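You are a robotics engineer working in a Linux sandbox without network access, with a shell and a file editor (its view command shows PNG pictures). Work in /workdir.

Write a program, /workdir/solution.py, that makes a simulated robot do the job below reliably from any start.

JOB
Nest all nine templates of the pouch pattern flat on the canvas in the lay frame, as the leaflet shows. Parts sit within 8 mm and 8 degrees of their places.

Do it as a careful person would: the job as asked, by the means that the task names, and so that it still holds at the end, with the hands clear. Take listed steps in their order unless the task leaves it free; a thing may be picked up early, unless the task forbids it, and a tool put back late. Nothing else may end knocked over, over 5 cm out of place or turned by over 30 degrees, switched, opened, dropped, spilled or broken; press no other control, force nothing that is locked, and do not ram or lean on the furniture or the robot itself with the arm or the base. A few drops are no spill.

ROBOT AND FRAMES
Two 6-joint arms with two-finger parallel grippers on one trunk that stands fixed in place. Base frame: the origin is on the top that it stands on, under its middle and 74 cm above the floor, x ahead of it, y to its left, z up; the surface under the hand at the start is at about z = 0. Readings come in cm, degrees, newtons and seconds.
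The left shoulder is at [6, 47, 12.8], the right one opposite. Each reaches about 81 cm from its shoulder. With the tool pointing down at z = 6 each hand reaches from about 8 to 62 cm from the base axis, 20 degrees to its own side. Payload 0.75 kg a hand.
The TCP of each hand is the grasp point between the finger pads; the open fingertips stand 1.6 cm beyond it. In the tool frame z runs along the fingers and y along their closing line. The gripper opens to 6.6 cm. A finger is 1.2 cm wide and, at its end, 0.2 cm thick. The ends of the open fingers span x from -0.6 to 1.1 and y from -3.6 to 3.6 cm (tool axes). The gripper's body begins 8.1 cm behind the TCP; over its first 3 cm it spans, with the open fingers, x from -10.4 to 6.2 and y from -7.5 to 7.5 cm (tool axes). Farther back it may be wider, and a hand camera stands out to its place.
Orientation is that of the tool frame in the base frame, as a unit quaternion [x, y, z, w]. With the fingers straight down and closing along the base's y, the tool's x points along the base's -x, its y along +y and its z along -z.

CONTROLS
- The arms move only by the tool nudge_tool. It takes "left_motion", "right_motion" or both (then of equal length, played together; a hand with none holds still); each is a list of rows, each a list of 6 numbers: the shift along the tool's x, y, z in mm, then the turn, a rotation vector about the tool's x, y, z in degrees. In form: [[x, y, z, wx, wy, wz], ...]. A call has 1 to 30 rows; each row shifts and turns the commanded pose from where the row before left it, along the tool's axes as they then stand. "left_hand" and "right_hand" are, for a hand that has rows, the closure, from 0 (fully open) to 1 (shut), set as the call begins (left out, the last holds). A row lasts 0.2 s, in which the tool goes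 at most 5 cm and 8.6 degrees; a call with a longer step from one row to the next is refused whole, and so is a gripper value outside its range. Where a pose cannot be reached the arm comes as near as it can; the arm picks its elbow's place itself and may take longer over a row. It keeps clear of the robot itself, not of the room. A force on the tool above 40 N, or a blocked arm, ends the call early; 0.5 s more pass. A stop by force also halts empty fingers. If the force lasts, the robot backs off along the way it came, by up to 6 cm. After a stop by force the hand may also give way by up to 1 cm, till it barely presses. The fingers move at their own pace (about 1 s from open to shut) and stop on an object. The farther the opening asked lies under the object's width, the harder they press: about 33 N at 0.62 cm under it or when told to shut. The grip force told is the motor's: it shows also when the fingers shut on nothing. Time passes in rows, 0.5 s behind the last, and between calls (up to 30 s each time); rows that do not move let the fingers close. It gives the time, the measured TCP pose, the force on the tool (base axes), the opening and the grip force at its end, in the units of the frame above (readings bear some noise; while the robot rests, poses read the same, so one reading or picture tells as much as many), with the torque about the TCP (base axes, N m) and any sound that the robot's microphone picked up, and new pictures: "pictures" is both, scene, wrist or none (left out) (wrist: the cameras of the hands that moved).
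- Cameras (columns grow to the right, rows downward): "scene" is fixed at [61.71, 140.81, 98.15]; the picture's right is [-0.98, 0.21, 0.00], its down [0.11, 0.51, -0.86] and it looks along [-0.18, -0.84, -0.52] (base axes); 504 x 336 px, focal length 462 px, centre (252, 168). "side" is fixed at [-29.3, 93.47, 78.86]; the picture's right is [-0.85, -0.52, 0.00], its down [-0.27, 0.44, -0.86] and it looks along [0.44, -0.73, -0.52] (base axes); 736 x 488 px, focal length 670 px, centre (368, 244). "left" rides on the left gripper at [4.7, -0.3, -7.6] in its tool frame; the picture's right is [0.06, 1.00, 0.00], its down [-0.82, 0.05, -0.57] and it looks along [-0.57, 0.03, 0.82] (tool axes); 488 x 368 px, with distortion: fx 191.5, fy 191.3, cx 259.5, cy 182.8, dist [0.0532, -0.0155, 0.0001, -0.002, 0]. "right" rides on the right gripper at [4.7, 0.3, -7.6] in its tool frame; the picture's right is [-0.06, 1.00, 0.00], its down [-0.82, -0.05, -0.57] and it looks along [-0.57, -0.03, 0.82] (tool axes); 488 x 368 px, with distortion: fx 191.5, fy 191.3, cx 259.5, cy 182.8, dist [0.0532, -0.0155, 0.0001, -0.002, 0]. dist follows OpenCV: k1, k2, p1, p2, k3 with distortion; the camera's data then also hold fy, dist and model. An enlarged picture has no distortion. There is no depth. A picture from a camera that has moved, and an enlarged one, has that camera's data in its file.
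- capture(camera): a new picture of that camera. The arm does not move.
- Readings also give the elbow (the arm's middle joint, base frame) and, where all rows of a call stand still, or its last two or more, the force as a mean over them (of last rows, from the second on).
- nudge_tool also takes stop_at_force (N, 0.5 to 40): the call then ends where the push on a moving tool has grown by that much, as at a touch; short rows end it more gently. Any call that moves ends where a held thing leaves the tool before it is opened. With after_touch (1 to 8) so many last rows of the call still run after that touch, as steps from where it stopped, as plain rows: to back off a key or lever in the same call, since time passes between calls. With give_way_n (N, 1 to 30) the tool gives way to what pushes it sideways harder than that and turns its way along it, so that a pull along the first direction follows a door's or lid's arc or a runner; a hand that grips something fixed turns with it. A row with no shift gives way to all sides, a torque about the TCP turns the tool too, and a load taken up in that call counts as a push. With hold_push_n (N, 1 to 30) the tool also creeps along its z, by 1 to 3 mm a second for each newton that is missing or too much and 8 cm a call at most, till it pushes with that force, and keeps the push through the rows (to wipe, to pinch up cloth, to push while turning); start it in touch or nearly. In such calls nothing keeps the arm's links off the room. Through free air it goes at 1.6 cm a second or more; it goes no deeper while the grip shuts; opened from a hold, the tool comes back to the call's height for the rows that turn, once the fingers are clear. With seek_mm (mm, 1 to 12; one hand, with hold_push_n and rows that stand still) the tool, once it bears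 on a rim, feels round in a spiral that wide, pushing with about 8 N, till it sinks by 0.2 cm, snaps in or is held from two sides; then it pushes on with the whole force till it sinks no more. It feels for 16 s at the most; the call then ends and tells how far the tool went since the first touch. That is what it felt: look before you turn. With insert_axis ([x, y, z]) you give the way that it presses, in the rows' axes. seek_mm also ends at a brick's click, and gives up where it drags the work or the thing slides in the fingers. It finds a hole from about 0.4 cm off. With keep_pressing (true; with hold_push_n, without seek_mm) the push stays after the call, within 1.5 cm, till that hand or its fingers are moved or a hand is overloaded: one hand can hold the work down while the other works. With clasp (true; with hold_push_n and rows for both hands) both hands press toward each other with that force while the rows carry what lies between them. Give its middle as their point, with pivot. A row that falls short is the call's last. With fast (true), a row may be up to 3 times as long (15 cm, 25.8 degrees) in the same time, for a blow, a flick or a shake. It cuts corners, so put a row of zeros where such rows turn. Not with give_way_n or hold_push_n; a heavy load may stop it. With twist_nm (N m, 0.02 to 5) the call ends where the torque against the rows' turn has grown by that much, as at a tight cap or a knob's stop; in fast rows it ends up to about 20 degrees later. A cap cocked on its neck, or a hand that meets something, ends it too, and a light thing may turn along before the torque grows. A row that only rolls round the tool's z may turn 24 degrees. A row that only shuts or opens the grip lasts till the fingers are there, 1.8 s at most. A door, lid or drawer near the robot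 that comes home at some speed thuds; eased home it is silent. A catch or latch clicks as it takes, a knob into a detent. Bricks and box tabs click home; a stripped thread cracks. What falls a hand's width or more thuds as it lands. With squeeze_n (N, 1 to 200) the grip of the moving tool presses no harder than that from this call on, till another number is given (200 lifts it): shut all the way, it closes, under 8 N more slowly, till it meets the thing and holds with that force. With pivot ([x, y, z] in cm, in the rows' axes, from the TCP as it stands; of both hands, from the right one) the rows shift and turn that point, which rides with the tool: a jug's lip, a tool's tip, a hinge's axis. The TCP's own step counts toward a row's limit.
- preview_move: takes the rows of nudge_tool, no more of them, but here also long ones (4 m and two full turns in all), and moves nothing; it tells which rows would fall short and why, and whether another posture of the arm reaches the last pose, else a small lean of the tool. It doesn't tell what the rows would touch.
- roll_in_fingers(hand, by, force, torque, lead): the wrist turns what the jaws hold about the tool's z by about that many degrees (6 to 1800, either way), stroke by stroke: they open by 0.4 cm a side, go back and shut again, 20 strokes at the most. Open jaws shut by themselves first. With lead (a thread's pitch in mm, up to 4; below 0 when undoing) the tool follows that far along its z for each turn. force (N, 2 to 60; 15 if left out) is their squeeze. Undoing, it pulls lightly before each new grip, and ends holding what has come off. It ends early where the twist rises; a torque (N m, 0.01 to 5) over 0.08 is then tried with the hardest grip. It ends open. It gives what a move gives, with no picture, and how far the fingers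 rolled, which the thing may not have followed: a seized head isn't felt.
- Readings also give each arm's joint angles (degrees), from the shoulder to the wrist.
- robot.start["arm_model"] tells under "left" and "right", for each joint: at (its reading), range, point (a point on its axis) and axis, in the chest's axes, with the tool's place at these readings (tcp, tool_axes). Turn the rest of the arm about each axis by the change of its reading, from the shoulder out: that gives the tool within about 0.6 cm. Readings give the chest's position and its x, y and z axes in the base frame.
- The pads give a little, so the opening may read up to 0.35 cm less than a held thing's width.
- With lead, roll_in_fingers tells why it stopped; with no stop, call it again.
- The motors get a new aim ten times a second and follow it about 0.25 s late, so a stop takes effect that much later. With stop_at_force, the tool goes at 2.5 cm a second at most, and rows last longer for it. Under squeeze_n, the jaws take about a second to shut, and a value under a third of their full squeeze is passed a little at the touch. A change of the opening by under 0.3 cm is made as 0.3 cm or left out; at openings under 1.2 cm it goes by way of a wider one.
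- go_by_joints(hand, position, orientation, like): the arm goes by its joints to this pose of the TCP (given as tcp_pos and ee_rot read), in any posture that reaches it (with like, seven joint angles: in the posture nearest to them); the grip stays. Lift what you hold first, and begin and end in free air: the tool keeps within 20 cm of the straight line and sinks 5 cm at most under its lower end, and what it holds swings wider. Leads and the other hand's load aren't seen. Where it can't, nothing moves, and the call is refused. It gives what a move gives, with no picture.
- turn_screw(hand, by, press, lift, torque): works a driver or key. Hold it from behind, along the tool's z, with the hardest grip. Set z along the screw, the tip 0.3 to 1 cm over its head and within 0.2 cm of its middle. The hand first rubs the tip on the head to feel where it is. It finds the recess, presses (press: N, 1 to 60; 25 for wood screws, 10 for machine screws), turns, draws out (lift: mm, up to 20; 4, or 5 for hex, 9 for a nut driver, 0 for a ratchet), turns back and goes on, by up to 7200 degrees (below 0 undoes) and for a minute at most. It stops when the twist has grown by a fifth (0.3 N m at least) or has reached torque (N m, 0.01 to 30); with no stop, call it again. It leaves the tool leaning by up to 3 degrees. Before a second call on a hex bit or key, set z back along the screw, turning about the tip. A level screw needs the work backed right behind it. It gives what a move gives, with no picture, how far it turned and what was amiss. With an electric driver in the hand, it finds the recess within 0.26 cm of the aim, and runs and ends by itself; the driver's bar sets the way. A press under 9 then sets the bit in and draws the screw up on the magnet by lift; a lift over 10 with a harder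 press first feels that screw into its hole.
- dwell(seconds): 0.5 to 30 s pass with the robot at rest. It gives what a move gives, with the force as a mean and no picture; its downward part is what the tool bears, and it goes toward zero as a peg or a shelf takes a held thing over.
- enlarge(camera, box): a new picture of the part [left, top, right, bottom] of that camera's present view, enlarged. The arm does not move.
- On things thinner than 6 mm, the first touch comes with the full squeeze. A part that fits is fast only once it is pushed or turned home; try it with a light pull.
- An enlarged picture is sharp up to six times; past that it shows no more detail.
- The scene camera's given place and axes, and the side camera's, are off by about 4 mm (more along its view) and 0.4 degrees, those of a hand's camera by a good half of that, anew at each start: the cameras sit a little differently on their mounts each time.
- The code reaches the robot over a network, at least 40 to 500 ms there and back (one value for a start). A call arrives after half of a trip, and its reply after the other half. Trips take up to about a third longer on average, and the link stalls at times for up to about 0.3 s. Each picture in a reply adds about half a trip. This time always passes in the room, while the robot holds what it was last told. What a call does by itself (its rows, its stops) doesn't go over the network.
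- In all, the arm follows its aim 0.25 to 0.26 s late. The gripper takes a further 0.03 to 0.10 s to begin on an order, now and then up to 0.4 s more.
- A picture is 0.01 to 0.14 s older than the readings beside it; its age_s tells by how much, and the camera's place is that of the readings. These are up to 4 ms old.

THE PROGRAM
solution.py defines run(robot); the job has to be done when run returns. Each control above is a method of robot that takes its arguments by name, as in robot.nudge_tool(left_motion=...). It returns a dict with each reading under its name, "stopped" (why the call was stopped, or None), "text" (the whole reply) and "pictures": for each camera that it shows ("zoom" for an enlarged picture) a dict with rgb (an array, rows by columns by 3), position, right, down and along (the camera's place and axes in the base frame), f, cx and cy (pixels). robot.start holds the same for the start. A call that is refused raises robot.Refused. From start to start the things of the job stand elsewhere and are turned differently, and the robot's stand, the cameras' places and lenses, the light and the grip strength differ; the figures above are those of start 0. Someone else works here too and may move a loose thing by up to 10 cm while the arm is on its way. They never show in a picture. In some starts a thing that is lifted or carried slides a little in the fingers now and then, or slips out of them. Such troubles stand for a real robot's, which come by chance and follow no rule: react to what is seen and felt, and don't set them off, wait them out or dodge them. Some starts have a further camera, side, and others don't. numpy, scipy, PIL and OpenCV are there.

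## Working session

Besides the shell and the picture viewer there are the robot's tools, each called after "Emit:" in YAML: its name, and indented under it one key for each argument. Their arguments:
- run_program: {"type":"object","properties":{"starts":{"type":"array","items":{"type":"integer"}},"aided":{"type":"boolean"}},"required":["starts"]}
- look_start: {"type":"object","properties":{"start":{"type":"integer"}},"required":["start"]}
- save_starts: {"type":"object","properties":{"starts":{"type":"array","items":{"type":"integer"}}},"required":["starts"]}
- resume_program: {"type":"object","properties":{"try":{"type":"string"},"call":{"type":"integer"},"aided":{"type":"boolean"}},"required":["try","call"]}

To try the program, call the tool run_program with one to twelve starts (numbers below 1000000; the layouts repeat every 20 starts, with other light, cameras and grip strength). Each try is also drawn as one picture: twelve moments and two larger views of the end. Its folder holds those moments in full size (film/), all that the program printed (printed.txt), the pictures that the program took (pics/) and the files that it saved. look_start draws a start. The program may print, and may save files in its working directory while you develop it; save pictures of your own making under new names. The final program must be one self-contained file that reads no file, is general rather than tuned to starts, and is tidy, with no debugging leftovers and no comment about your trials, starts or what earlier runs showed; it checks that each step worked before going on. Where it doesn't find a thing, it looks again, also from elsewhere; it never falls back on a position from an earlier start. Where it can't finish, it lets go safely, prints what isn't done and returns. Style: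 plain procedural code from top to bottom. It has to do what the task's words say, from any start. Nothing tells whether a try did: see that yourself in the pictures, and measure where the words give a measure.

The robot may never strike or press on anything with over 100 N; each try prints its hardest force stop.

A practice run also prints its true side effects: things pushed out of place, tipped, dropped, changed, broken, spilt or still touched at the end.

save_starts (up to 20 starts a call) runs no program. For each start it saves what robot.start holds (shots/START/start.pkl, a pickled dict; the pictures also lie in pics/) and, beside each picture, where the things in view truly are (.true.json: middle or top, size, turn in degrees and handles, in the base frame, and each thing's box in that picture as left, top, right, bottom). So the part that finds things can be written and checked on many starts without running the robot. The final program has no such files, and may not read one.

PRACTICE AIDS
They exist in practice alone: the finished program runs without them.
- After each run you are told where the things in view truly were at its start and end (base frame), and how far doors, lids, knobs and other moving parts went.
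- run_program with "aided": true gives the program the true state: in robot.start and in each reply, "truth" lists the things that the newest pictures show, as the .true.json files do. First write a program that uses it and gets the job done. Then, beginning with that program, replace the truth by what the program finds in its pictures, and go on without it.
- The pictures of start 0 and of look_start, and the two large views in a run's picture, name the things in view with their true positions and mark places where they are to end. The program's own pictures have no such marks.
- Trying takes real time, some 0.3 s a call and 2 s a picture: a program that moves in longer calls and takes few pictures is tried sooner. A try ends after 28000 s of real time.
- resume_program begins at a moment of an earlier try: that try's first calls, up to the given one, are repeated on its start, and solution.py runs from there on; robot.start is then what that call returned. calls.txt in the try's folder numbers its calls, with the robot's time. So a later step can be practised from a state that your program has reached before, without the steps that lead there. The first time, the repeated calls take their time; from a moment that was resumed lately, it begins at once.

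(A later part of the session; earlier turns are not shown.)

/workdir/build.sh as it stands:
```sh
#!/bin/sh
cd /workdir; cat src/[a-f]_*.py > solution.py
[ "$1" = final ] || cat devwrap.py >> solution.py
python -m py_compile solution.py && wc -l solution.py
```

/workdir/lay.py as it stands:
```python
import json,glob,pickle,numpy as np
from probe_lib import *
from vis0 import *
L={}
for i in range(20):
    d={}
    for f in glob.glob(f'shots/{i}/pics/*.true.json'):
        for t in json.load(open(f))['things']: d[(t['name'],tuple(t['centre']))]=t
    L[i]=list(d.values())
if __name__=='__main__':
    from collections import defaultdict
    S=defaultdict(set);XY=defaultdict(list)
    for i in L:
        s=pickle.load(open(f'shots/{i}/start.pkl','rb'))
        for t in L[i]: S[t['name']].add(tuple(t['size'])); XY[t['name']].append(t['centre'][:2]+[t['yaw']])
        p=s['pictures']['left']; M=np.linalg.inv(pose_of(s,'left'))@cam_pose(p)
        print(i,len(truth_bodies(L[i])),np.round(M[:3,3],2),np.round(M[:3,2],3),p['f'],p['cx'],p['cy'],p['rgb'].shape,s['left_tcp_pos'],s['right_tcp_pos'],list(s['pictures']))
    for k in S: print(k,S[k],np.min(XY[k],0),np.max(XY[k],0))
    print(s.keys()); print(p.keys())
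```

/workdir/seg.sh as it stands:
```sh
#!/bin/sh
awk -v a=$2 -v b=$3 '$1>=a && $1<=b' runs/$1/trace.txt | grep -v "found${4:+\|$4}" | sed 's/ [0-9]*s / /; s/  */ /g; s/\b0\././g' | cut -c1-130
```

```bash
cd /workdir; cat src/c_find.py src/d_move.py src/e_plan.py
```

```text
# -------------------------------------------------------------- finding things

CELL = .25
PLATE_COLOUR = (211, 186, 149)
KNOB_COLOUR = {"tab": (91, 92, 96), "gusset": (243, 214, 92), "face": (200, 78, 77), "side": (82, 109, 179),
               "body": (222, 224, 222), "pocket": (248, 166, 192), "sole": (133, 104, 90), "flap": (243, 150, 99)}

KNOB_POINTS = np.array([(x, y, KNOB_TOP) for x in (-.3, 0, .3) for y in (-.3, 0, .3)])


def logs(rgb):
    return np.log(np.add(rgb, 10, dtype=np.float32))


def overhead(view, plane, cells):
    """The points of a square in a plane and their log colours, as if seen from above it."""
    steps = np.arange(-cells, cells + 1) * CELL
    ground = carry(plane, np.stack(np.broadcast_arrays(steps[:, None], steps, 0), -1))
    points = carry(inv(eye(view)), ground)
    image = logs(sample(view["rgb"], project(view, points)))
    image[points[..., 2] < .25 * norm(points, axis=-1)] = np.nan
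    return ground, image


def mismatch(difference, leniency):
    """The size of a difference of log colours, with a share of its brightness left out."""
    return np.nan_to_num(norm(difference - leniency * difference.mean(-1, keepdims=True), axis=-1), nan=9)


def woody(shown, tolerance):
    """Which log colours could be a template's; bright light clips their red and green."""
    expected = np.minimum(logs(PLATE_COLOUR) - logs(PLATE_COLOUR[2]) + shown[..., 2:], logs(255))
    return (mismatch(shown - expected, 1) < tolerance) & (shown[..., 2] < logs(240))


def lit(colour, plate):
    """The log colour to expect of a knob whose template shows with the given log colour."""
    gain = plate - logs(PLATE_COLOUR)
    return np.minimum(logs(colour) + np.where(plate > logs(235), np.maximum(gain, gain[..., 2:]), gain), logs(255))


def knob_spots(view, name):
    """The likeliest places for a template's knob, by its colour amid plate colour."""
    ground, image = overhead(view, shift(38, 0, BOARD + THICKNESS + KNOB_TOP), 260)
    image = cv2.GaussianBlur(image, (5, 5), 1)
    wood = woody(image, .14)
    share = cv2.blur(wood.astype(np.float32), (17, 17))
    surround = cv2.blur(np.where(wood[..., None], image, 0), (17, 17)) / (share[..., None] + 1e-6)
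    miss = mismatch(image - lit(KNOB_COLOUR[kind(name)], surround), .6) + np.maximum(.55 - share, 0)
    miss += 2 * np.maximum(.15 - mismatch(image - surround, .6), 0)
    peaks = (miss == cv2.erode(miss, np.ones((15, 15)))) & (miss < .4)
    return ground[peaks][np.argsort(miss[peaks])[:5]]


def colours(view, name, placed):
    """Log colours just inside a template's edges, and the one on its knob."""
    edges = showing(view, name)[0]
    plate = edges[:, :3] * (1, 1, 0) + .8 * np.cross((0, 0, 1), edges[:, 3:6])
    shown = logs(sample(view["rgb"], project(view, carry(placed, np.vstack([plate, KNOB_POINTS])))[None])[0])
    return shown[:len(plate)], np.median(shown[len(plate):], 0)


def knob_shows(view, name, placed):
    """Whether a lying template's knob shows where a pose in the camera puts it; None if that can't be told."""
    if name == "frame" or name in holder:
        return None
    plate, top = colours(view, name, placed)
    if np.isnan(top).any() or np.isnan(plate).all() or hidden(view, name, carry(placed, KNOB_POINTS)).any():
        return None
    own, bare = mismatch(top - lit([KNOB_COLOUR[kind(name)], PLATE_COLOUR], np.nanmedian(plate, 0)), .6)
    return bool(own < min(.65, bare + .03))


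def colours_agree(view, name):
    """Whether plate colour and no other template's knob colour show where a template is thought to be."""
    plate, top = colours(view, name, seen_from(view, name)[0])
    wood = woody(plate, .2)
    if wood.mean() < .75:
        return False
    choices = lit([KNOB_COLOUR[kind(name)], PLATE_COLOUR, *KNOB_COLOUR.values()], np.median(plate[wood], 0))
    misses = mismatch(top - choices, .6)
    return misses[0] < min(.45, misses.min() + .06)


def likely_poses(view, name, plane, reach):
    """Scores and poses near a plane's origin where a thing's outline best meets edges."""
    edges = EDGES[kind(name)]
    edges = edges[edges[:, 6] == OUTER][::2]
    radius, cells = norm(edges[:, :2], axis=1).max(), int(reach / CELL)
    margin = int(radius / CELL) + 2
    image = overhead(view, plane, cells + margin)[1]
    slopes = np.nan_to_num(np.stack(np.gradient(cv2.GaussianBlur(image.mean(2), (3, 3), .7)), -1))
    slopes /= norm(slopes, axis=2, keepdims=True) + .03
    windows = np.lib.stride_tricks.sliding_window_view(slopes, (2 * cells + 1,) * 2, (0, 1))
    yaws = np.arange(0, 180 if name == "frame" or name in SAME_BOTH_WAYS else 360, 25 / radius)
    inward, scores, offsets = np.cross((0, 0, 1), edges[:, 3:6]), [], []
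    for turn in turning(2, yaws * DEG)[:, :2]:
        i, j = np.rint(turn @ edges[:, :3].T / CELL).astype(int) + margin
        score = np.tensordot(inward @ turn.T, windows[i, j]) / len(edges)
        scores.append(score.max())
        offsets.append(np.subtract(np.unravel_index(score.argmax(), score.shape), cells) * CELL)
    peaks = np.where(scores >= np.max([np.roll(scores, k) for k in range(-3, 4)], 0), scores, 0)
    return [(peaks[i], plane @ shift(*offsets[i], 0, yaws[i])) for i in np.argsort(-peaks)[:3] if peaks[i] > .1]


def perches(view, name, knob):
    """The likeliest poses for a template that has fallen on others, with its knob in the same line of sight."""
    camera, options = eye(view)[:3, 3], []
    for height in np.arange(2.7, 7.5, .8):
        top = knob + (camera - knob) * (height - knob[2]) / (camera[2] - knob[2])
        for tilt in square(30, 10):
            if norm(tilt) < 35:
                options += likely_poses(view, name, screw([*top, *tilt * DEG, 0]) @ shift(z=-KNOB_TOP), 1)
    options = [option for option in options if -.6 < carry(option[1], OUTLINE[kind(name)])[:, 2].min() < 5]
    return [guess for _, guess in sorted(options, key=lambda option: -option[0])[:8]]


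def accept(view, name, guesses, prior):
    """Enter a thing in the filter if it fits a picture well near one of the guesses."""
    results = []
    for guess in guesses:
        believe(name, guess, prior)
        if in_view(view, name) < .6 or not (name == "frame" or colours_agree(view, name)):
            continue
        sight = inv(seen_from(view, name)[0])[:3, 3]
        across = np.c_[np.eye(2), -sight[:2] / sight[2], np.zeros((2, 3))]
        result = fit(view, name, across.T @ across / .3 ** 2 + np.diag([0, 0, 0, 0, 0, (3 * DEG) ** -2]), 2)
        if result:
            results.append((result[0], result[2], guess))
    pose.pop(name, None)
    share, measurement, guess = max(results, key=lambda result: result[0], default=(0, None, None))
    if share > .9:
        believe(name, guess, prior)
        absorb(*measurement)
        confirmed.add(name)
    return name in pose


def discover(view, name):
    """Search a picture for a thing. A template that was lost may lie at any height and tilt."""
    if name == "frame":
        guesses = [guess for _, guess in likely_poses(view, name, shift(35, 2, RAIL_TOP), 20)]
        if accept(view, name, guesses, spread(3, .02, .05, 15)) and name in last_seen:
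            if abs(wrap(yaw_of(pose[name]) - yaw_of(last_seen[name]))) > 90:
                turn_round(name)
        return
    known = [where(other)[:2, 3] for other in things() if other != "frame"]
    known += [(pose["frame"] @ place_of(twin))[:2, 3] for twin in LAY
              if twin != name and kind(twin) == kind(name) and twin not in pose and "frame" in pose]
    knobs = [knob for knob in knob_spots(view, name) if all(norm(knob[:2] - at) > 2.5 for at in known)]
    guesses = [guess for x, y, z in knobs for _, guess in likely_poses(view, name, shift(x, y, z - KNOB_TOP), 1.25)]
    prior = spread(3, .7, 6, 15) if name in last_seen else spread(3, .05, .1, 15)
    if not accept(view, name, guesses, prior) and name in last_seen:
        accept(view, name, [guess for knob in knobs[:2] for guess in perches(view, name, knob)], prior)


def in_view(view, name):
    """The share of a thing's outline that should show."""
    return np.sum(showing(view, name)[0][:, 6] == OUTER) / np.sum(EDGES[kind(name)][:, 6] == OUTER)


# --------------------------------------------------------------------- moving

SAFE_HEIGHT = 9.5
JOINT_LOW, JOINT_HIGH = np.array([[-170, -90, 6, -171, 4, -171], [170, 80, 160, 171, 124, 171]]) * DEG
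SMALLEST_STEP = np.array([.04, .05, .06, .12, .12, .2]) * DEG
# Gripper corners and fingertips in the tool frame.
GRIPPER = np.array([(x, y, -8.1) for x in (-10.4, 6.2) for y in (-7.5, 7.5)] + [(0, 0, -20), (0, 0, 1.6)])
FINGER_RAIL = np.array([(x, y, -7) for x in (-2.5, 2.5) for y in (-7, 0, 7)])
command, joints = {}, {}
extra_lead = {hand: np.zeros((2, 6)) for hand in HANDS}


def note(reply):
    """Keep the readings, and notice when a template has slipped out."""
    for hand in HANDS:
        matrix = np.eye(4)
        matrix[:3, :3] = Rotation.from_quat(reply[hand + "_ee_rot"]).as_matrix()
        matrix[:3, 3] = reply[hand + "_tcp_pos"]
        drift(hand, reading.get(hand, matrix), matrix)
        reading[hand], opening[hand] = matrix, reply[hand + "_opening"]
        joints[hand] = [float(angle) for angle in reply[hand + "_joint angles"]]
        if held(hand) and opening[hand] < 1.2:
            forget(held(hand))


def jump(robot, hand, *goals):
    """Go by the joints to the first goal that is not refused; after that the commanded pose is known."""
    for goal in goals:
        try:
            note(robot.go_by_joints(hand=hand, position=goal[:3, 3].tolist(), like=joints[hand],
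                                    orientation=Rotation.from_matrix(goal[:3, :3]).as_quat().tolist()))
        except robot.Refused:
            continue
        command[hand] = goal
        return
    command[hand] = reading[hand]


def send(robot, hand, poses, closure=None):
    """Command a hand through poses. If it is stopped, it rises clear."""
    rows = []
    for goal in poses:
        step = unscrew(inv(command[hand]) @ goal)
        count = int(max(norm(step[:3]) / 4.8, norm(step[3:]) / DEG / 8.4)) + 1
        for i in range(count):
            rows.append([*(screw(-i * step / count)[:3, :3] @ step[:3] * 10 / count), *step[3:] / DEG / count])
        command[hand] = goal
    grip = {} if closure is None else {hand + "_hand": closure}
    for start in range(0, len(rows), 30):
        reply = robot.nudge_tool(**{hand + "_motion": np.array(rows[start:start + 30]).tolist()}, **grip)
        note(reply)
        if reply["stopped"] or "out of reach" in reply["text"]:
            if reading[hand][2, 3] < SAFE_HEIGHT:
                note(robot.nudge_tool(**{hand + "_motion": [[*(10 * reading[hand][2, :3]).tolist(), 0, 0, 0]] * 5}))
            jump(robot, hand, reading[hand], shift(z=4) @ reading[hand], parking(hand))
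            raise Setback(f"the {hand} hand was stopped: {reply['stopped'] or 'out of reach'}")


def sag(hand, angles):
    """How far each joint comes to rest from its command under gravity."""
    _, shoulder, elbow, roll, pitch, _ = angles
    slope = shoulder + elbow
    out = np.sin(slope) * np.cos(pitch) + np.cos(slope) * np.sin(pitch) * np.cos(roll)
    rolling = -np.sin(slope) * np.sin(pitch) * np.sin(roll)
    pitching = np.sin(slope) * np.cos(pitch) * np.cos(roll) + np.cos(slope) * np.sin(pitch)
    return np.array([0, .95 * np.sin(shoulder) + .65 * np.sin(slope) + .3 * out, .47,
                     rolling + .17 * SIDE[hand], .4 * pitching, -.2 * SIDE[hand]]) * DEG


def friction(angles):
    """How far each joint trails its command."""
    return np.array([.23, .43 + .5 * abs(np.sin(angles[1])), .38, .15, .12, .3]) * DEG


def follow(robot, hand, goals, closure=None, learn=True):
    """Take the true tool through poses, leading each joint by its sag and friction."""
    aims = np.clip(arm_angles(hand, np.array(goals) @ inv(pose[hand])), JOINT_LOW, JOINT_HIGH)
    mark, sense, rows = arm_angles(hand, reading[hand]), np.zeros(6), []
    for aim in aims:
        moves = abs(aim - mark) > SMALLEST_STEP
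        sense, mark = np.where(moves, np.sign(aim - mark), sense), np.where(moves, aim, mark)
        lead = np.choose((sense + 1).astype(int), [extra_lead[hand][0], extra_lead[hand].mean(0), extra_lead[hand][1]])
        rows.append(mark - sag(hand, mark) + sense * friction(mark) + lead)
    rows += [rows[-1], rows[-1], mark - sag(hand, mark) + extra_lead[hand].mean(0)]
    send(robot, hand, [arm_pose(hand, np.clip(row, JOINT_LOW, JOINT_HIGH)) for row in rows], closure)
    if learn:
        short = np.clip(mark - arm_angles(hand, reading[hand]), -.5 * DEG, .5 * DEG)
        extra_lead[hand] = np.clip(extra_lead[hand] + .35 * short * [sense < 0, sense > 0], -.8 * DEG, .8 * DEG)


def work_fingers(robot, hand, closure):
    """Open or shut the fingers with the arm at ease."""
    angles = arm_angles(hand, reading[hand])
    send(robot, hand, [arm_pose(hand, angles - sag(hand, angles) + extra_lead[hand].mean(0))] * 6, closure)


def line(start, end, pace=1.):
    """Poses along a straight way, about pace cm apart."""
    offset, turn = end[:3, 3] - start[:3, 3], unscrew(inv(start) @ end)[3:]
    count = int(max(norm(offset), norm(turn) / DEG / 2) / pace) + 1
    return [shift(*offset * k / count) @ start @ screw([0, 0, 0, *turn * k / count]) for k in range(1, count + 1)]


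def strain(hand, tools):
    """A cost for joints near their limits and a gripper near its arm's foot: below 1 is easy, above 100 too far."""
    places = FINGER_RAIL @ tools[..., :3, :3].swapaxes(-1, -2) + tools[..., None, :3, 3]
    near = (13.2 - norm(places[..., :2] - SHOULDER[hand][:2], axis=-1).min(-1)) / 1.7
    angles = arm_angles(hand, tools) / DEG
    low = ([-100, -30, 48, -130, 35, -135] - angles) / [50, 40, 28, 33, 20, 28]
    high = (angles - [100, 62, 125, 130, 110, 135]) / [50, 15, 27, 33, 11, 28]
    excess = np.maximum(np.c_[np.maximum(low, high), near], 0)
    return (3 * excess ** 2 + 100 * excess * (excess > 1)).sum(-1)


def within_reach(hand, goal):
    angles = arm_angles(hand, goal @ inv(pose[hand]))
    return (JOINT_LOW < angles).all() and (angles < JOINT_HIGH).all() and angles[2] > 18 * DEG


def crowding(tools, points=GRIPPER, known_free=0.):
    """A cost for points of a tool near the post behind the frame or the leaflet leaning beyond it."""
    places = points @ tools[..., :3, :3].swapaxes(-1, -2) + tools[..., None, :3, 3]
    reach = carry(pose["frame"], rectangle(FRAME_OUTER))[:, 0].max() + 2 if "frame" in pose else 0
    ahead = places[..., 0] - .5 * places[..., 2] - max(reach, known_free, 47) + 1.5
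    behind = 9 - norm(places[..., :2], axis=-1)
    return np.maximum(np.maximum(ahead, behind).max(-1), 0) ** 2 / 2


def route(hand, start, end, load=np.zeros((0, 3))):
    """The easiest of a few ways across, turning about the vertical as the wrist allows, and its cost."""
    bearings = [np.degrees(np.arctan2(*(matrix[:2, 3] - SHOULDER[hand][:2])[::-1])) for matrix in (start, end)]
    turn = bearings[1] - bearings[0] + wrap(yaw_of(end) - bearings[1]) - wrap(yaw_of(start) - bearings[0])
    lean = unscrew(inv(start) @ shift(yaw=-turn) @ end)[3:]
    offset = end[:3, 3] - start[:3, 3]
    count = int(max(norm(offset) / 2.2, (abs(turn) + norm(lean) / DEG) / 3.5)) + 2
    share = (1 - np.cos(np.pi * np.arange(1, count + 1) / count)) / 2
    options = []
    for timing in (1, .5, 2):
        for bulge in (0, -5, 5, -10, 10):
            path = np.tile(np.eye(4), (count, 1, 1))
            path[:, :3, :3] = (turning(2, turn * DEG * share ** timing) @ start[:3, :3]
                               @ Rotation.from_rotvec(np.outer(share, lean)).as_matrix())
            path[:, :3, 3] = start[:3, 3] + np.outer(share, offset)
            path[:, 0, 3] += bulge * 4 * share * (1 - share)
            cost = strain(hand, path) + crowding(path, np.vstack([GRIPPER, load]))
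            options.append((cost.max() + cost.mean() + abs(bulge) / 50 + (timing != 1) / 10, list(path)))
    return min(options, key=lambda option: option[0])


def load_of(hand):
    """The outline of what a hand holds, in the tool frame."""
    name = held(hand)
    return carry(pose[name], OUTLINE[kind(name)]) if name else np.zeros((0, 3))


def travel(robot, hand, goal, closure=None):
    """Rise clear of the knobs and go across to a pose that is clear of them too."""
    lowest = carry(tool(hand), load_of(hand))[:, 2].min(initial=np.inf)
    lift = max(SAFE_HEIGHT - tool(hand)[2, 3], SAFE_HEIGHT - 2.5 - lowest, 0)
    start = shift(z=lift) @ tool(hand)
    if lift > 1:
        follow(robot, hand, line(tool(hand), start))
    follow(robot, hand, route(hand, start, goal, load_of(hand))[1], closure)


def parking(hand):
    return pointing(35, 43 * SIDE[hand], 27, -60 * SIDE[hand], 0)


def make_room(robot, hand):
    """Take the other hand out of this one's way."""
    other = HANDS[1 - HANDS.index(hand)]
    if reading[other][1, 3] * SIDE[other] < 36 or reading[other][2, 3] < 18:
        travel(robot, other, parking(other))


# ------------------------------------------------------------------- planning

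LAID = CANVAS + THICKNESS - RAIL_TOP
HOVER = 6.
# Tool poses that take a knob's head between the fingertips, relative to its template.
HEADINGS, PITCHES = np.array([(h, p) for h in range(0, 360, 10) for p in (-23, -15, -8, 0, 8, 16, 24, 31, 38)]).T
GRASPS = np.array([pointing(0, 0, 1.6, h, p) @ shift(-.2, 0, -.65) for h, p in zip(HEADINGS, PITCHES)])
FLAT = .3
STILL = np.zeros((1, 2))
rests, homes, failures = {}, {}, []


def place_of(name):
    """Where the leaflet wants a template, relative to the frame."""
    x, y, turn, _ = LAY[name]
    return shift(x, y, LAID, turn)


def in_frame(name):
    return inv(pose["frame"]) @ where(name)


def footprint(name, matrix):
    return carry(matrix, OUTLINE[kind(name)]) * (1, 1, 0)


def heights(name):
    """How far the corners of a template are above where they would lie on the canvas."""
    return carry(in_frame(name), OUTLINE[kind(name)])[:, 2] - LAID


def lodgers(name=None):
    """The templates, other than this one, that lie in or on the frame."""
    return [other for other in things() if other not in ("frame", name) and other not in holder
            and (abs(footprint(other, in_frame(other))[:, :2]) < FRAME_OUTER).all(1).any()]


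def gaps(name, matrix, shifts, others=None):
    """For each shift of a pose in the frame: the gaps to the rails and to each other template."""
    if others is None:
        others = {other: inv(pose["frame"]) @ there for other, there in whereabouts().items() if other != name}
    polygon = footprint(name, matrix)
    rails = np.minimum(FRAME_INNER - polygon.max(0)[:2] - shifts, FRAME_INNER + polygon.min(0)[:2] + shifts)
    return np.column_stack([rails] + [gap(polygon, footprint(*other), shifts) for other in others.items()])


def clearance(name):
    return gaps(name, in_frame(name), STILL).min()


def perched():
    """The highest template that lies on another, or in the frame but not flat; None if there is none."""
    if "frame" not in pose:
        return None
    places, names = whereabouts(), [name for name in lodgers() if heights(name).max() > FLAT]
    names += [name for name in LAY if name in pose and name not in holder for other, there in places.items()
              if pose[name][2, 3] > there[2, 3] + .15
              and gap(footprint(name, pose[name]), footprint(other, there), STILL)[0] < -.5]
    return max(names, key=lambda name: pose[name][2, 3], default=None)


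def resting_pose(name):
    """A template's place, moved a little toward the rails and earlier templates to leave room for later ones."""
    if name not in rests:
        shifts, polygon = square(.3, .025), footprint(name, place_of(name))
        room = gaps(name, place_of(name), shifts, rests)
        cost = (100 * np.maximum(.11 - room, 0) ** 2 + np.maximum(.35 - room, 0) ** 2).sum(1) + 3 * (shifts ** 2).sum(1)
        for other in set(LAY) - {name, *rests}:
            room = gap(polygon, footprint(other, place_of(other)), shifts)
            if room[len(room) // 2] < .3:
                cost += 2 * (.8 - room) ** 2
        rests[name] = shift(*shifts[cost.argmin()]) @ place_of(name)
    return rests[name]


def entry_pose(name, rest):
    """Where to lower a template with most room before it slides to rest, and that room."""
    shifts = square(2, .05)
    room = gaps(name, rest, shifts)
    best = np.argmin(np.exp(-room / .2).sum(1) + .05 * norm(shifts, axis=1))
    return shift(*shifts[best]) @ rest, room[best].min()


def grasp_costs(hand, name, matrix):
    """The cost of each grasp on a template that lies at a pose."""
    tools = matrix @ GRASPS
    cost = np.maximum(strain(hand, tools), strain(hand, shift(z=HOVER) @ tools))
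    cost += crowding(tools, known_free=matrix[0, 3] + 4) + (PITCHES / 24) ** 4 + (PITCHES / 40) ** 2
    cost += 10 * np.maximum(5 - tools[:, 2, 3] - (tools[:, 2, :3] @ GRIPPER[:4].T).min(1), 0) ** 2
    if name == "gusset":
        cost += 8 * np.cos(HEADINGS * DEG) ** 4
    return cost


def shunning(hand, name):
    """A cost for grasps like those that have failed."""
    return sum(1.5 * np.exp(-(wrap(HEADINGS - heading) / 35) ** 2) for *key, heading in failures if key == [hand, name])


def blindness(hand, name, matrix):
    """A cost for each grasp by how little the camera would see of the frame and the earlier templates."""
    points, directions = [], []
    for other in ("frame", *(other for other in LAY if LAY[other][3] < LAY[name][3])):
        placed = pose["frame"] if other == "frame" else pose["frame"] @ place_of(other)
        edges = EDGES[kind(other)][EDGES[kind(other)][:, 6] != SEAM]
        points.extend(carry(placed, edges[:, :3]))
        directions.extend(edges[:, 3:6] @ placed[:2, :3].T)
    cameras = matrix @ GRASPS @ mount[hand]
    sight = np.array(points) - cameras[:, None, :3, 3]
    right, down, ahead = np.moveaxis(sight @ cameras[:, :3, :3], -1, 0)
    clear = (abs(right) < 1.1 * ahead) & (down > -.88 * ahead) & (down < .15 * abs(right) - .22 * ahead)
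    weights = clear * (sight[..., 2] / norm(sight, axis=-1)) ** 4
    weakest = np.linalg.eigvalsh(np.einsum("gp,pi,pj->gij", weights, directions, directions))[:, 0]
    return 12 / (1 + weakest) ** 1.6


def laying_costs(name, goal, exactness):
    """For each hand and way round, the cost of each grasp at the end of a move."""
    costs = {}
    for hand in HANDS:
        for turn in (0, 180) if name in SAME_BOTH_WAYS else (0,):
            end = goal @ shift(yaw=turn)
            costs[hand, turn] = grasp_costs(hand, name, end) + shunning(hand, name)
            if exactness:
                costs[hand, turn] += exactness * blindness(hand, name, end)
    return costs


def best_grasp(name, start, costs):
    """Cost, hand, grasp and way round for taking a template from a pose, given the costs of laying it."""
    totals = {key: cost + .5 * grasp_costs(key[0], name, start) for key, cost in costs.items()}
    hand, turn = min(totals, key=lambda key: totals[key].min())
    return totals[hand, turn].min(), hand, GRASPS[totals[hand, turn].argmin()], turn


def free_spots(name):
    """Poses on bare canvas where a template can wait to be taken anew, each with its room."""
    shifts, spots = square(12, 3), []
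    for turn in range(0, 360, 30):
        for y in (0, -6.7):
            matrix = shift(0, y, LAID, turn)
            rooms = gaps(name, matrix, shifts).min(1)
            spots += [(shift(*offset) @ matrix, room) for offset, room in zip(shifts, rooms) if room > .2]
    return spots


def plan(name):
    """Cost, hand, grasp, way round and the spot on the way (if any) for laying a template."""
    costs = laying_costs(name, pose["frame"] @ place_of(name), 1)
    best = *best_grasp(name, pose[name], costs), None
    if best[0] > 4:
        spots = free_spots(name)
        for i in chance.permutation(len(spots))[:80]:
            spot, room = pose["frame"] @ spots[i][0], spots[i][1]
            cost, *how = best_grasp(name, pose[name], laying_costs(name, spot, .08 if room > .7 else .6))
            cost += 2.5 + best_grasp(name, spot, costs)[0]
            if cost < best[0]:
                best = cost, *how, spots[i][0]
    return best


def spare_spots(name):
    """Free places outside the frame where a template lay at first, each with a cost."""
    others, spots = [footprint(other, there) for other, there in whereabouts().items() if other != name], []
    for owner, home in homes.items():
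        for turn in (0,) if owner == name else (0, 90, 180, 270):
            spot = home @ shift(yaw=turn)
            if min(gap(footprint(name, spot), other, STILL)[0] for other in others) > (.3 if owner == name else .7):
                spots.append((2 * (owner != name), spot))
    return spots


def plan_aside(name):
    """A plan for taking a template out of the way."""
    options = [(np.inf, None, None, 0, None)]
    for extra, spot in spare_spots(name):
        cost, *how = best_grasp(name, pose[name], laying_costs(name, spot, 0))
        options.append((cost + extra, *how, inv(pose["frame"]) @ spot))
    return min(options, key=lambda option: option[0])


def choose_frame_end():
    """The frame looks the same from both ends; lay the pattern the way that is easier to reach and to see."""
    totals = []
    for _ in range(2):
        turn_round("frame")
        totals.append(0)
        for name in LAY:
            costs = laying_costs(name, pose["frame"] @ place_of(name), 1)
            totals[-1] += min(best_grasp(name, pose[name], costs)[0], 4 + min(map(min, costs.values())))
    if totals[0] < totals[1]:
        turn_round("frame")


def viewpoint(hand, x, y, height):
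    """Cost and tool pose for looking at a point on the table."""
    options = np.array([shift(x, y, height, heading) @ pointing(-6 - height * np.tan(pitch * DEG), 0, 0, 0, pitch)
                        for heading in range(0, 360, 15) for pitch in (-8, 0, 8, 16)])
    cost = strain(hand, options) + crowding(options) + 10 * (1 + options[:, 2, 2]) + chance.uniform(0, .3, len(options))
    cost += .5 * np.abs(wrap(yaw_of(options) + 90 * SIDE[hand])) / 90
    return cost.min(), options[cost.argmin()]
```

```bash
cd /workdir; head -c 2500 runs/021_start3043/calls.txt; echo; wc runs/021_start3043/calls.txt; ls runs/021_start3043/pics | wc -l; ls runs/021_start3043/pics | head; cat devwrap.py; cat dev.py | head -80
```

```text
1 2.1 s go_by_joints
2 4.2 s go_by_joints
3 8.5 s nudge_tool
4 8.6 s enlarge
5 8.8 s enlarge
6 17.9 s nudge_tool
7 18.0 s enlarge
8 18.2 s enlarge
9 27.2 s nudge_tool
10 27.4 s enlarge
11 35.1 s nudge_tool
12 35.2 s enlarge
13 41.6 s nudge_tool
14 41.7 s enlarge
15 44.3 s nudge_tool
16 44.4 s enlarge
17 46.6 s nudge_tool
18 46.7 s enlarge
19 48.7 s nudge_tool
20 51.3 s nudge_tool
21 57.9 s nudge_tool
22 63.2 s nudge_tool
23 63.3 s enlarge
24 66.0 s nudge_tool
25 66.0 s enlarge
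26 66.2 s enlarge
27 68.0 s nudge_tool
28 68.1 s enlarge
29 68.2 s enlarge
30 70.1 s nudge_tool
31 71.5 s nudge_tool
32 72.9 s nudge_tool
33 74.3 s nudge_tool
34 74.5 s enlarge
35 74.6 s enlarge
36 76.7 s nudge_tool
37 79.3 s nudge_tool
38 86.0 s nudge_tool
39 91.2 s nudge_tool
40 91.3 s enlarge
41 96.6 s nudge_tool
42 103.2 s nudge_tool
43 109.9 s nudge_tool
44 112.7 s nudge_tool
45 112.8 s enlarge
46 115.4 s nudge_tool
47 115.5 s enlarge
48 117.6 s nudge_tool
49 119.0 s nudge_tool
50 119.1 s enlarge
51 121.1 s nudge_tool
52 123.7 s nudge_tool
53 130.6 s nudge_tool
54 135.4 s nudge_tool
55 135.5 s enlarge
56 138.4 s nudge_tool
57 139.8 s nudge_tool
58 141.2 s nudge_tool
59 142.7 s nudge_tool
60 142.8 s enlarge
61 142.9 s enlarge
62 144.7 s nudge_tool
63 146.1 s nudge_tool
64 146.2 s enlarge
65 146.4 s enlarge
66 148.0 s nudge_tool
67 149.4 s nudge_tool
68 151.0 s nudge_tool
69 151.1 s enlarge
70 151.3 s enlarge
71 153.3 s nudge_tool
72 155.9 s nudge_tool
73 160.6 s nudge_tool
74 160.7 s enlarge
75 166.7 s nudge_tool
76 171.8 s nudge_tool
77 171.9 s enlarge
78 177.6 s nudge_tool
79 184.2 s nudge_tool
80 189.5 s nudge_tool
81 189.6 s enlarge
82 192.0 s nudge_tool
83 193.4 s nudge_tool
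84 193.5 s enlarge
85 195.6 s nudge_tool
86 195.8 s enlarge
87 197.7 s nudge_tool
88 200.3 s nudge_tool
89 207.0 s nudge_tool
90 211.7 s nudge_tool
91 211.8 s enlarge
92 214.4 s nudge_tool
93 214.6 s enlarge
94 214.7 s enlarge
95 216.4 s nudge_tool
96 217.8 s nudge_tool
97 219.2 s nudge_tool
98 220.9 s nudge_tool
99 221.0 s enlarge
100 221.2 s enlarge
101 223.1 s nudge_tool
102 224.6 s nudge_tool
103 224.8 s enlarge
104 225.0 s enlarge
105 226.7 s nudge_tool
106 228.2 s nudge_tool
107 229.6 s nudge_tool
108 231.0 s nudge_tool
109 231.1 s enlarge
110 231.3 s enlarge
111 233.1 s nudge_tool
112 234.5 s nudge_tool
113 235.9 s nudge_tool
114 236.1 s enlarge
115 236.2 s enlarge
116 238.3 s nudge_tool
117 239.8 s nudge_tool
118 241.2 s nudge_tool
119 242.6 s nudge_tool
120 242.8 s enlarge
121 242.9 s enlarge
12
 1421  5684 32605 runs/021_start3043/calls.txt
810
000_left.json
000_left.png
000_right.json
000_right.png
000_scene.json
000_scene.png
000_side.json
000_side.png
005_zoom.json
005_zoom.png


# ---- development wrapper
import pickle, time, traceback, builtins
_T=[]; _S=[]; _n=[0]; _t=[0]
def _log(*a): _T.append(f'{_n[0]} {_t[0]:.0f}s '+' '.join(str(x) for x in a))
np.set_printoptions(precision=2,suppress=True,linewidth=250)
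def _nice(T):
    v=unscrew(T); return np.r_[v[:3],v[3:]/DEG]
class _R:
    def __init__(s,r): s.r=r; s.start=r.start; s.Refused=r.Refused
    def __getattr__(s,k):
        def f(**kw):
            _n[0]+=1; r=getattr(s.r,k)(**kw); _t[0]=r.get('t',_t[0])
            if k=='enlarge':
                p=r['pictures']['zoom']
                _S.append(('pic',_n[0],kw,{a:p[a] for a in('f','cx','cy')},pickle.loads(pickle.dumps(dict(pose=dict(pose),joint_offsets=joint_offsets,holder=holder,mount=mount,reading=reading,opening=opening,last_seen=last_seen,doubt=doubt.astype(np.float32)))),r.get('truth')))
            else:
                _S.append(('move',_n[0],{a:b for a,b in r.items() if a not in('pictures','text','truth')},dict(command)))
                if r['stopped'] or 'out of reach' in r['text']: _log('STOP',r['stopped'],r['text'][-260:].replace('\n','; '))
            return r
        return f
def _wrap(name,before=None,after=None):
    f=globals()[name]
    def g(*a,**k):
        b=before(*a,**k) if before else None
        r=f(*a,**k)
        if after: after(b,r,*a,**k)
        return r
    globals()[name]=g
_fits=[]
_wrap('fit',after=lambda b,r,v,n,*a,**k: r and not a and _fits.append(f'{"ALL" if k else n[:2]}{n[-1] if n[-1] in "12" else ""}{r[0]*100:.0f}'+'w'*int(r[1])))
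def _alook(b,r,robot,h,boxes):
    _log('  look',h[0],'d',_nice(inv(b)@pose[h]),*_fits); _fits.clear()
_wrap('look',lambda robot,h,boxes:pose[h].copy(),_alook)
_wrap('discover',lambda v,n:time.process_time(),lambda b,r,v,n: (n in pose or time.process_time()-b>2) and _log('found' if n in pose else 'notfound',n,n in pose and _nice(pose[n]),f'{time.process_time()-b:.0f}s'))
_wrap('forget',lambda n:_log('FORGET',n))
_wrap('search',lambda robot,*a,**k:_log('search',np.array(a[:3])))
_wrap('approach',lambda robot,h,n,g:_log('PICK',h,n,'pitch',round(np.degrees(np.arcsin(np.clip(-g[2,0],-1,1)))),'head',round(yaw_of(g))))
_wrap('grip',after=lambda b,r,robot,h,n:_log('  held',opening[h]))
_wrap('lower',lambda robot,h,n,s:_log('LOWER',n,'' if s is rests.get(n) else 'aside'))
_wrap('set_down',lambda robot,h,n,s:_log('SETDOWN',n))
_wrap('slide',lambda robot,h,n,s:_log('SLIDE',n),lambda b,r,robot,h,n,s:n in pose and 'frame' in pose and _log('  LAID',n,_nice(inv(s)@in_frame(n))))
_wrap('settle',lambda *a,**k:_n[0],lambda b,r,robot,h,g,tol,*a,**k:_log('  settle',_n[0]-b,f'{misfit(h,g):.2f}/{tol:.2f}'))
_wrap('bring',after=lambda b,r,robot,h,n,t,*a,**k:_log(f'  bring z{t[2,3]-LAID:.2f} off {r:.2f}',_nice(inv(t)@in_frame(n)),f'gap {gaps(n,in_frame(n),np.zeros((1,2))).min():.2f} h {heights(n).min():.2f} {heights(n).max():.2f}'))
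_P=[]
def print(*a):
    _log('PRINT',*a); _P.append(str(a))
    if _P.count(str(a))<3: builtins.print(*a)
    if _P.count(str(a))>4: raise RuntimeError('repeated setback')
_run=run
def run(robot):
    try: _run(_R(robot))
    except Exception: _log(traceback.format_exc()); builtins.print(traceback.format_exc()[-200:])
    finally:
        for n in LAY:
            if n in pose and 'frame' in pose: _log('END',n,_nice(inv(place_of(n))@in_frame(n)))
        open('trace.txt','w').write('\n'.join(_T)+'\n'); pickle.dump(_S,open('log.pkl','wb'))
import pickle,glob,time,sys
for f in sorted(glob.glob('/workdir/'+__import__('os').environ.get('SRC','src')+'/[a-f]_*.py')): exec(open(f).read())
import lay as lay_,vis0
def reset():
    for h in HANDS: joint_offsets[h][:]=0
    pose.clear();holder.clear();last_seen.clear();doubt[:]=0
    for h in HANDS: believe(h,np.eye(4),spread(.5,.5,2.5,3)); loosen(h+" arm",np.diag(np.square(np.array([1,.7,1,2,2,0])*DEG))); mount[h]=nominal_mount(h)
def truth(i):
    o={};n=0
    for k,T in vis0.truth_bodies(lay_.L[i%20],.4):
        if k=='side': n+=1;k=f'side {n}'
        o[k]=T
    return o
def pics(run):
    return {e[1]:e[2] for e in pickle.load(open(run+'/log.pkl','rb')) if e[0]=='pic'}
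def overlay(view,rgb,S=2,names=None):
    im=cv2.resize(np.ascontiguousarray(rgb[:,:,::-1]),None,fx=S,fy=S,interpolation=cv2.INTER_CUBIC)
    m=cv2.resize(np.isnan(view['grey']).astype(np.uint8),None,fx=S,fy=S,interpolation=cv2.INTER_NEAREST)
    im[m>0]=im[m>0]//2+np.uint8([40,0,40])
    for n in names or things():
        e,sl=showing(view,n)
        if len(e)==0: continue
        px,nr,slope=linearise(view,e,seen_from(view,n)[0]); st,off,sh=contrast(view,px,nr,e[:,6],2)
        for a,s_,h in zip(px,st.max(1),sh):
            cv2.circle(im,tuple(int(v) for v in (a+.5)*S*8-4),8,(0,200,0) if s_>0 else (0,0,255) if h else (255,0,255),-1,cv2.LINE_AA,3)
    return im
def grid(ims,cols,f):
    H=max(i.shape[0] for i in ims);W=max(i.shape[1] for i in ims)
    ims=[cv2.copyMakeBorder(i,0,H-i.shape[0],0,W-i.shape[1],0) for i in ims]
    while len(ims)%cols: ims.append(ims[0]*0)
    cv2.imwrite(f,np.vstack([np.hstack(ims[r:r+cols]) for r in range(0,len(ims),cols)]))
np.set_printoptions(precision=2,suppress=True,linewidth=200)
def nice(T):
    v=unscrew(T); return np.r_[v[:3],v[3:]/DEG]
def load(run):
    L=pickle.load(open(run+'/log.pkl','rb')); F=sorted(glob.glob(run+'/pics/*_zoom.png'),key=lambda f:int(f.split('/')[-1].split('_')[0])); P=[e for e in L if e[0]=='pic']
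    if len(F)!=len(P): print('pics',len(F),len(P))
    for e,f in zip(P,F): e[3]['file']=f
    return {e[1]:e for e in L}
def restore(S):
    for k in('pose','holder','mount','reading','opening'): globals()[k].clear(); globals()[k].update(pickle.loads(pickle.dumps(dict(S[k]))))
    last_seen.clear(); last_seen.update(S.get('last_seen',{}))
    doubt[:]=0; m=len(S['doubt']); doubt[:m,:m]=S['doubt']
    for h in HANDS: joint_offsets[h][:]=S.get('joint_offsets',{}).get(h,0)
def picture(run,e):
    return dict(e[3],rgb=cv2.imread(e[3]['file'])[:,:,::-1])
def show(run,ns,cols=3,S=1,f='tmp/m.png'):
    L=load(run); ims=[]
    for n in ns:
        e=L[n]; restore(e[4]); p=picture(run,e); v=make_view(e[2]['camera'],p); measure_all([v],things())
        im=overlay(v,p['rgb'],S); cv2.putText(im,str(n),(5,20),0,.7,(0,255,255),2); ims.append(im)
    grid(ims,cols,f)
def shows(items,cols=3,f='tmp/m.png'):
    ims=[]
    for run,n in items:
        run='runs/'+run; L=load(run); e=L[n]; es=[L[n-1],e] if e[2]['box']==HALVES[1] else [e]
        restore(es[0][4]); ps=[picture(run,x) for x in es]; vs=[make_view(e[2]['camera'],p) for p in ps]; measure_all(vs,things())
        for v,p in zip(vs,ps):
            im=overlay(v,p['rgb'],1); cv2.putText(im,run[5:]+' '+str(n),(5,20),0,.7,(0,255,255),2); ims.append(im)
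    grid(ims,cols,f)
```

```bash
cd /workdir; ./build.sh; ls runs/021_start3043/pics | tail -4; ls runs/021_start3043/film
```

```text
1552 solution.py
994_zoom.json
994_zoom.png
998_zoom.json
998_zoom.png
00_0s.png
01_63s.png
02_156s.png
03_250s.png
04_394s.png
05_617s.png
06_939s.png
07_1162s.png
08_1440s.png
09_1777s.png
10_2433s.png
11_2726s.png
```

Emit:
run_program:
  starts: [3043]
  aided: true

```text
start 3043: the program ran to its end; ended at 592 s after 297 calls; force stops 0; side effects: none; picture: runs/022_start3043/film.png
truly, at the start (base frame, cm): lay frame middle [28.2, 9.5, 1.0], turned 165.0 degrees; gusset template middle [33.8, 50.0, 2.1], turned -6.0 degrees; tab template middle [28.3, -36.7, 2.1], turned 4.0 degrees; side template middle [41.9, -36.6, 2.1], turned -86.0 degrees; face panel template middle [42.3, 38.1, 2.1], turned 84.0 degrees; body panel template middle [48.8, -25.5, 2.1], turned -86.0 degrees; side template middle [27.3, -25.8, 2.1], turned 4.0 degrees; flap template middle [31.4, 39.2, 2.1], turned 84.0 degrees; sole panel template middle [37.7, -26.0, 2.1], turned -86.0 degrees; pocket template middle [21.3, 37.2, 2.1], turned -55.0 degrees; pouch fittings board middle [39.4, -29.6, 0.6], turned -86.0 degrees; pouch leaflet middle [61.4, 10.7, 13.3], turned -89.0 degrees; pouch parts board middle [33.0, 42.6, 0.6], turned -96.0 degrees
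truly, at the end (base frame, cm): lay frame middle [28.2, 9.5, 1.0], turned 165.0 degrees; gusset template middle [29.1, 0.7, 2.6], turned -15.0 degrees; tab template middle [14.4, 4.6, 2.6], turned 165.0 degrees; side template middle [15.6, 11.2, 2.6], turned -15.0 degrees; face panel template middle [33.5, 6.3, 2.6], turned 165.0 degrees; body panel template middle [22.8, 9.3, 2.6], turned 165.0 degrees; side template middle [40.0, 4.8, 2.6], turned 164.0 degrees; flap template middle [39.1, 13.5, 2.6], turned 165.0 degrees; sole panel template middle [27.9, 16.4, 2.6], turned -15.0 degrees; pocket template middle [18.8, 18.9, 2.6], turned 165.0 degrees; pouch parts board middle [33.0, 42.6, 0.6], turned -96.0 degrees; pouch fittings board middle [39.4, -29.6, 0.6], turned -86.0 degrees
All nine templates lie in their places.
```

```bash
cd /workdir; cat runs/021_start3043/pics/005_zoom.json; echo; ls runs/021_start3043/pics/*zoom.png | sed 's/.*\///;s/_zoom.png//' | sort -n | tr '\n' ' ' | cut -c1-2500; echo; grep -c enlarge runs/021_start3043/calls.txt; ./seg.sh 022_start3043 0 300 'look|settle|bring' | head -70
```

```text
{"position": [38.54, 47.43, 36.5], "right": [0.9794, -0.2021, -0.0027], "down": [-0.1636, -0.8003, 0.5768], "along": [-0.1188, -0.5645, -0.8169], "f": 320.0, "cx": 242.1, "cy": 296.3, "age_s": 0.046}
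005 006 009 010 013 016 019 021 023 031 033 034 036 037 044 045 052 060 062 066 072 078 079 083 084 088 089 094 098 104 107 109 116 118 119 124 125 129 130 135 136 141 142 147 148 153 158 160 165 171 176 181 190 192 195 199 205 218 220 225 231 236 241 246 252 257 262 267 271 275 278 281 287 292 293 297 298 301 302 307 308 314 315 320 321 325 326 331 332 337 338 344 345 350 351 356 357 361 362 367 368 374 375 378 383 384 389 390 395 396 401 402 406 407 412 413 418 419 424 425 429 430 436 440 442 445 452 454 455 459 460 466 467 471 474 477 482 487 491 492 494 495 499 500 504 506 508 513 518 520 521 523 524 526 527 531 534 537 540 545 550 551 554 555 558 559 565 569 571 574 578 583 584 586 587 591 592 597 601 603 607 611 614 619 621 626 627 632 633 638 639 644 645 648 649 655 657 659 661 663 665 667 669 672 677 683 688 693 698 700 702 704 708 713 719 724 729 734 745 749 754 759 764 769 774 779 784 789 792 798 803 808 813 818 823 828 832 834 840 844 846 849 859 861 865 870 872 878 880 883 893 895 900 904 909 911 915 925 927 929 932 937 939 942 952 954 957 959 964 966 969 979 981 983 987 992 994 998 1008 1010 1012 1016 1021 1023 1026 1036 1038 1040 1045 1050 1052 1055 1065 1067 1070 1073 1078 1080 1084 1094 1096 1098 1101 1106 1108 1111 1121 1123 1125 1127 1132 1135 1138 1148 1150 1153 1156 1161 1163 1166 1176 1178 1180 1182 1188 1190 1193 1203 1205 1207 1209 1214 1216 1219 1229 1231 1233 1235 1241 1243 1246 1256 1258 1260 1262 1267 1269 1272 1282 1284 1286 1291 1297 1299 1302 1312 1314 1316 1321 1326 1328 1331 1341 1343 1345 1350 1356 1358 1361 1371 1373 1375 1378 1383 1385 1388 1398 1400 1402 1404 1409 1411 1415 1425 1427 1430 1435 1440 1442 1445 1455 1457 1459 1462 1467 1469 1472 1483 1485 1487 1490 

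401
2 search [36 37 29]
5 look l d [ .01 .04 .08 -1.69 -.11 .03]
5 search [ 36 -31 29]
8 look r d [-.09 .02 -.21 -.13 -1.97 -.48]
8 search [34 4 23]
10 look l d [-.02 .04 .01 .05 -1.18 .27]
10 search [36 25 29]
12 look l d [-.04 .04 -.03 .05 .29 1.97] ALL100w fr100w fa100w fl100
12 search [ 36 -20 29]
15 look r d [-.06 .06 .01 -.17 -.02 .36] ALL100w fr100w so100w si1100 si2100
15 PICK left gusset pitch 0 head -100
19 look l d [ .02 .27 .01 .85 -.19 .34] gu100w fa100 fl100
20 settle 1 .11/.20
21 look l d [-.02 .03 -.01 .01 .17 -.17] gu100 fl93 fa100
25 settle 4 .06/.11
26 look l d [ .01 .01 -.02 -.13 . .08] gu100
27 held 1.64
27 LOWER gusset 
30 look l d [ .15 -.2 .13 .01 .26 -.02] gu89 gu93 ALL99w fr99w gu90 gu90
31 settle 1 .10/.20
33 look l d [-.03 .08 .04 -.09 -.07 -.09] gu100 gu100 ALL97w ALL85w gu100 gu100 fr97w fr89 fr89
33 bring z1.00 off .08 [ .01 -.02 -.05 .12 -.23 -.03] gap .99 h .90 1.00
35 settle 2 .15/.17
37 look l d [ .02 -.02 -.03 .02 -.06 .12] gu100 gu100 ALL100 ALL100 gu100 gu100 fr100 fr100
37 bring z0.12 off .15 [-.14 -. -.06 .05 -.06 .01] gap .86 h .04 .07
37 SLIDE gusset
38 settle 1 .09/.13
40 look l d [ .01 -.05 -.01 -.03 -.03 -.06] gu100 gu100 ALL88 ALL100 gu100 fr88 gu100 fr100 fr88
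40 bring z0.06 off .07 [-.05 -.03 -.06 -.15 -.01 -.08] gap .05 h -.00 .01
42 search [29.08 2.53 15. ]
45 look l d [-.12 -.12 -.03 -.05 -.06 .15] ALL100w fr100 gu100
45 LAID gusset [-.09 -.09 -. -.01 .01 . ]
45 PICK right tab pitch 0 head -130
49 look r d [ .17 -.03 -.04 .61 .7 .28] ta100w si1100 si2100
50 settle 1 .07/.20
51 look r d [-. .01 .05 -.03 .07 .03] ta100 si1100
53 settle 2 .05/.11
54 look r d [ . -.02 .02 -.12 -.01 -.03] ta95 si1100
55 held 1.64
55 LOWER tab 
59 look r d [ .03 .11 -.05 -.62 -.02 -.09] ta94 ALL99w fr99w gu100 ta94
63 settle 4 .11/.10
65 look r d [-.03 .06 -.04 -.12 .33 -. ] ta100 ta100 ALL87w ALL98w fr85w fr98w ta100 ta95 fr87
65 bring z1.00 off .15 [ .11 .01 .12 .34 -.47 -.34] gap .19 h 1.09 1.14
66 settle 1 .03/.13
68 look r d [ .02 -.03 .02 -.08 .13 .03] ta100 ta100 ALL82 ALL95 fr81 fr95 ta100 ta100 fr83
68 bring z0.12 off .05 [ .02 .04 -.01 -.06 -.21 -.1 ] gap .28 h .09 .12
68 SLIDE tab
69 settle 1 .07/.09
71 look r d [-.01 . .02 .23 .09 -. ] ta100 ta100 ALL89 ALL100 fr100 fr92 ta100 ta100 fr92
71 bring z0.06 off .08 [ .03 -. -.09 .32 .07 .1 ] gap .10 h -.04 -.02
73 search [17.42 5.73 15. ]
75 look r d [-.01 .01 .06 .54 -.83 .05] ALL100w fr100 gu100 ta100
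75 LAID tab [ .03 .02 -.01 -.01 . -.07]
75 PICK right side 1 pitch 24 head -80
78 look r d [ .17 -.09 -.08 -.23 .34 -.07] si1100w so100 bo96
79 settle 1 .19/.20
80 look r d [ .05 .01 .05 -.07 -.2 .06] si1100 so100
81 settle 1 .09/.11
82 look r d [-.01 -.03 .01 -.02 -.03 .02] si1100
83 held 1.64
83 LOWER side 1 
87 look r d [-.04 -.06 -.01 .07 .02 -.08] si1100 ALL98w fr94w si1100
89 settle 2 .11/.20
91 look r d [ .06 -.01 .08 -.1 -.34 -.21] si1100 si1100 ALL97w si1100 si1100 fr97w
91 bring z1.00 off .16 [-.07 .06 -.18 .05 -.02 .18] gap .92 h .82 .83
94 settle 3 .11/.14
96 look r d [ .02 -. .03 -.04 -.08 -.01] si1100 si1100 ALL100 si1100 si1100 fr96
96 bring z0.12 off .10 [-.02 -.09 .02 -.19 .05 .07] gap .97 h .13 .16
96 SLIDE side 1
```

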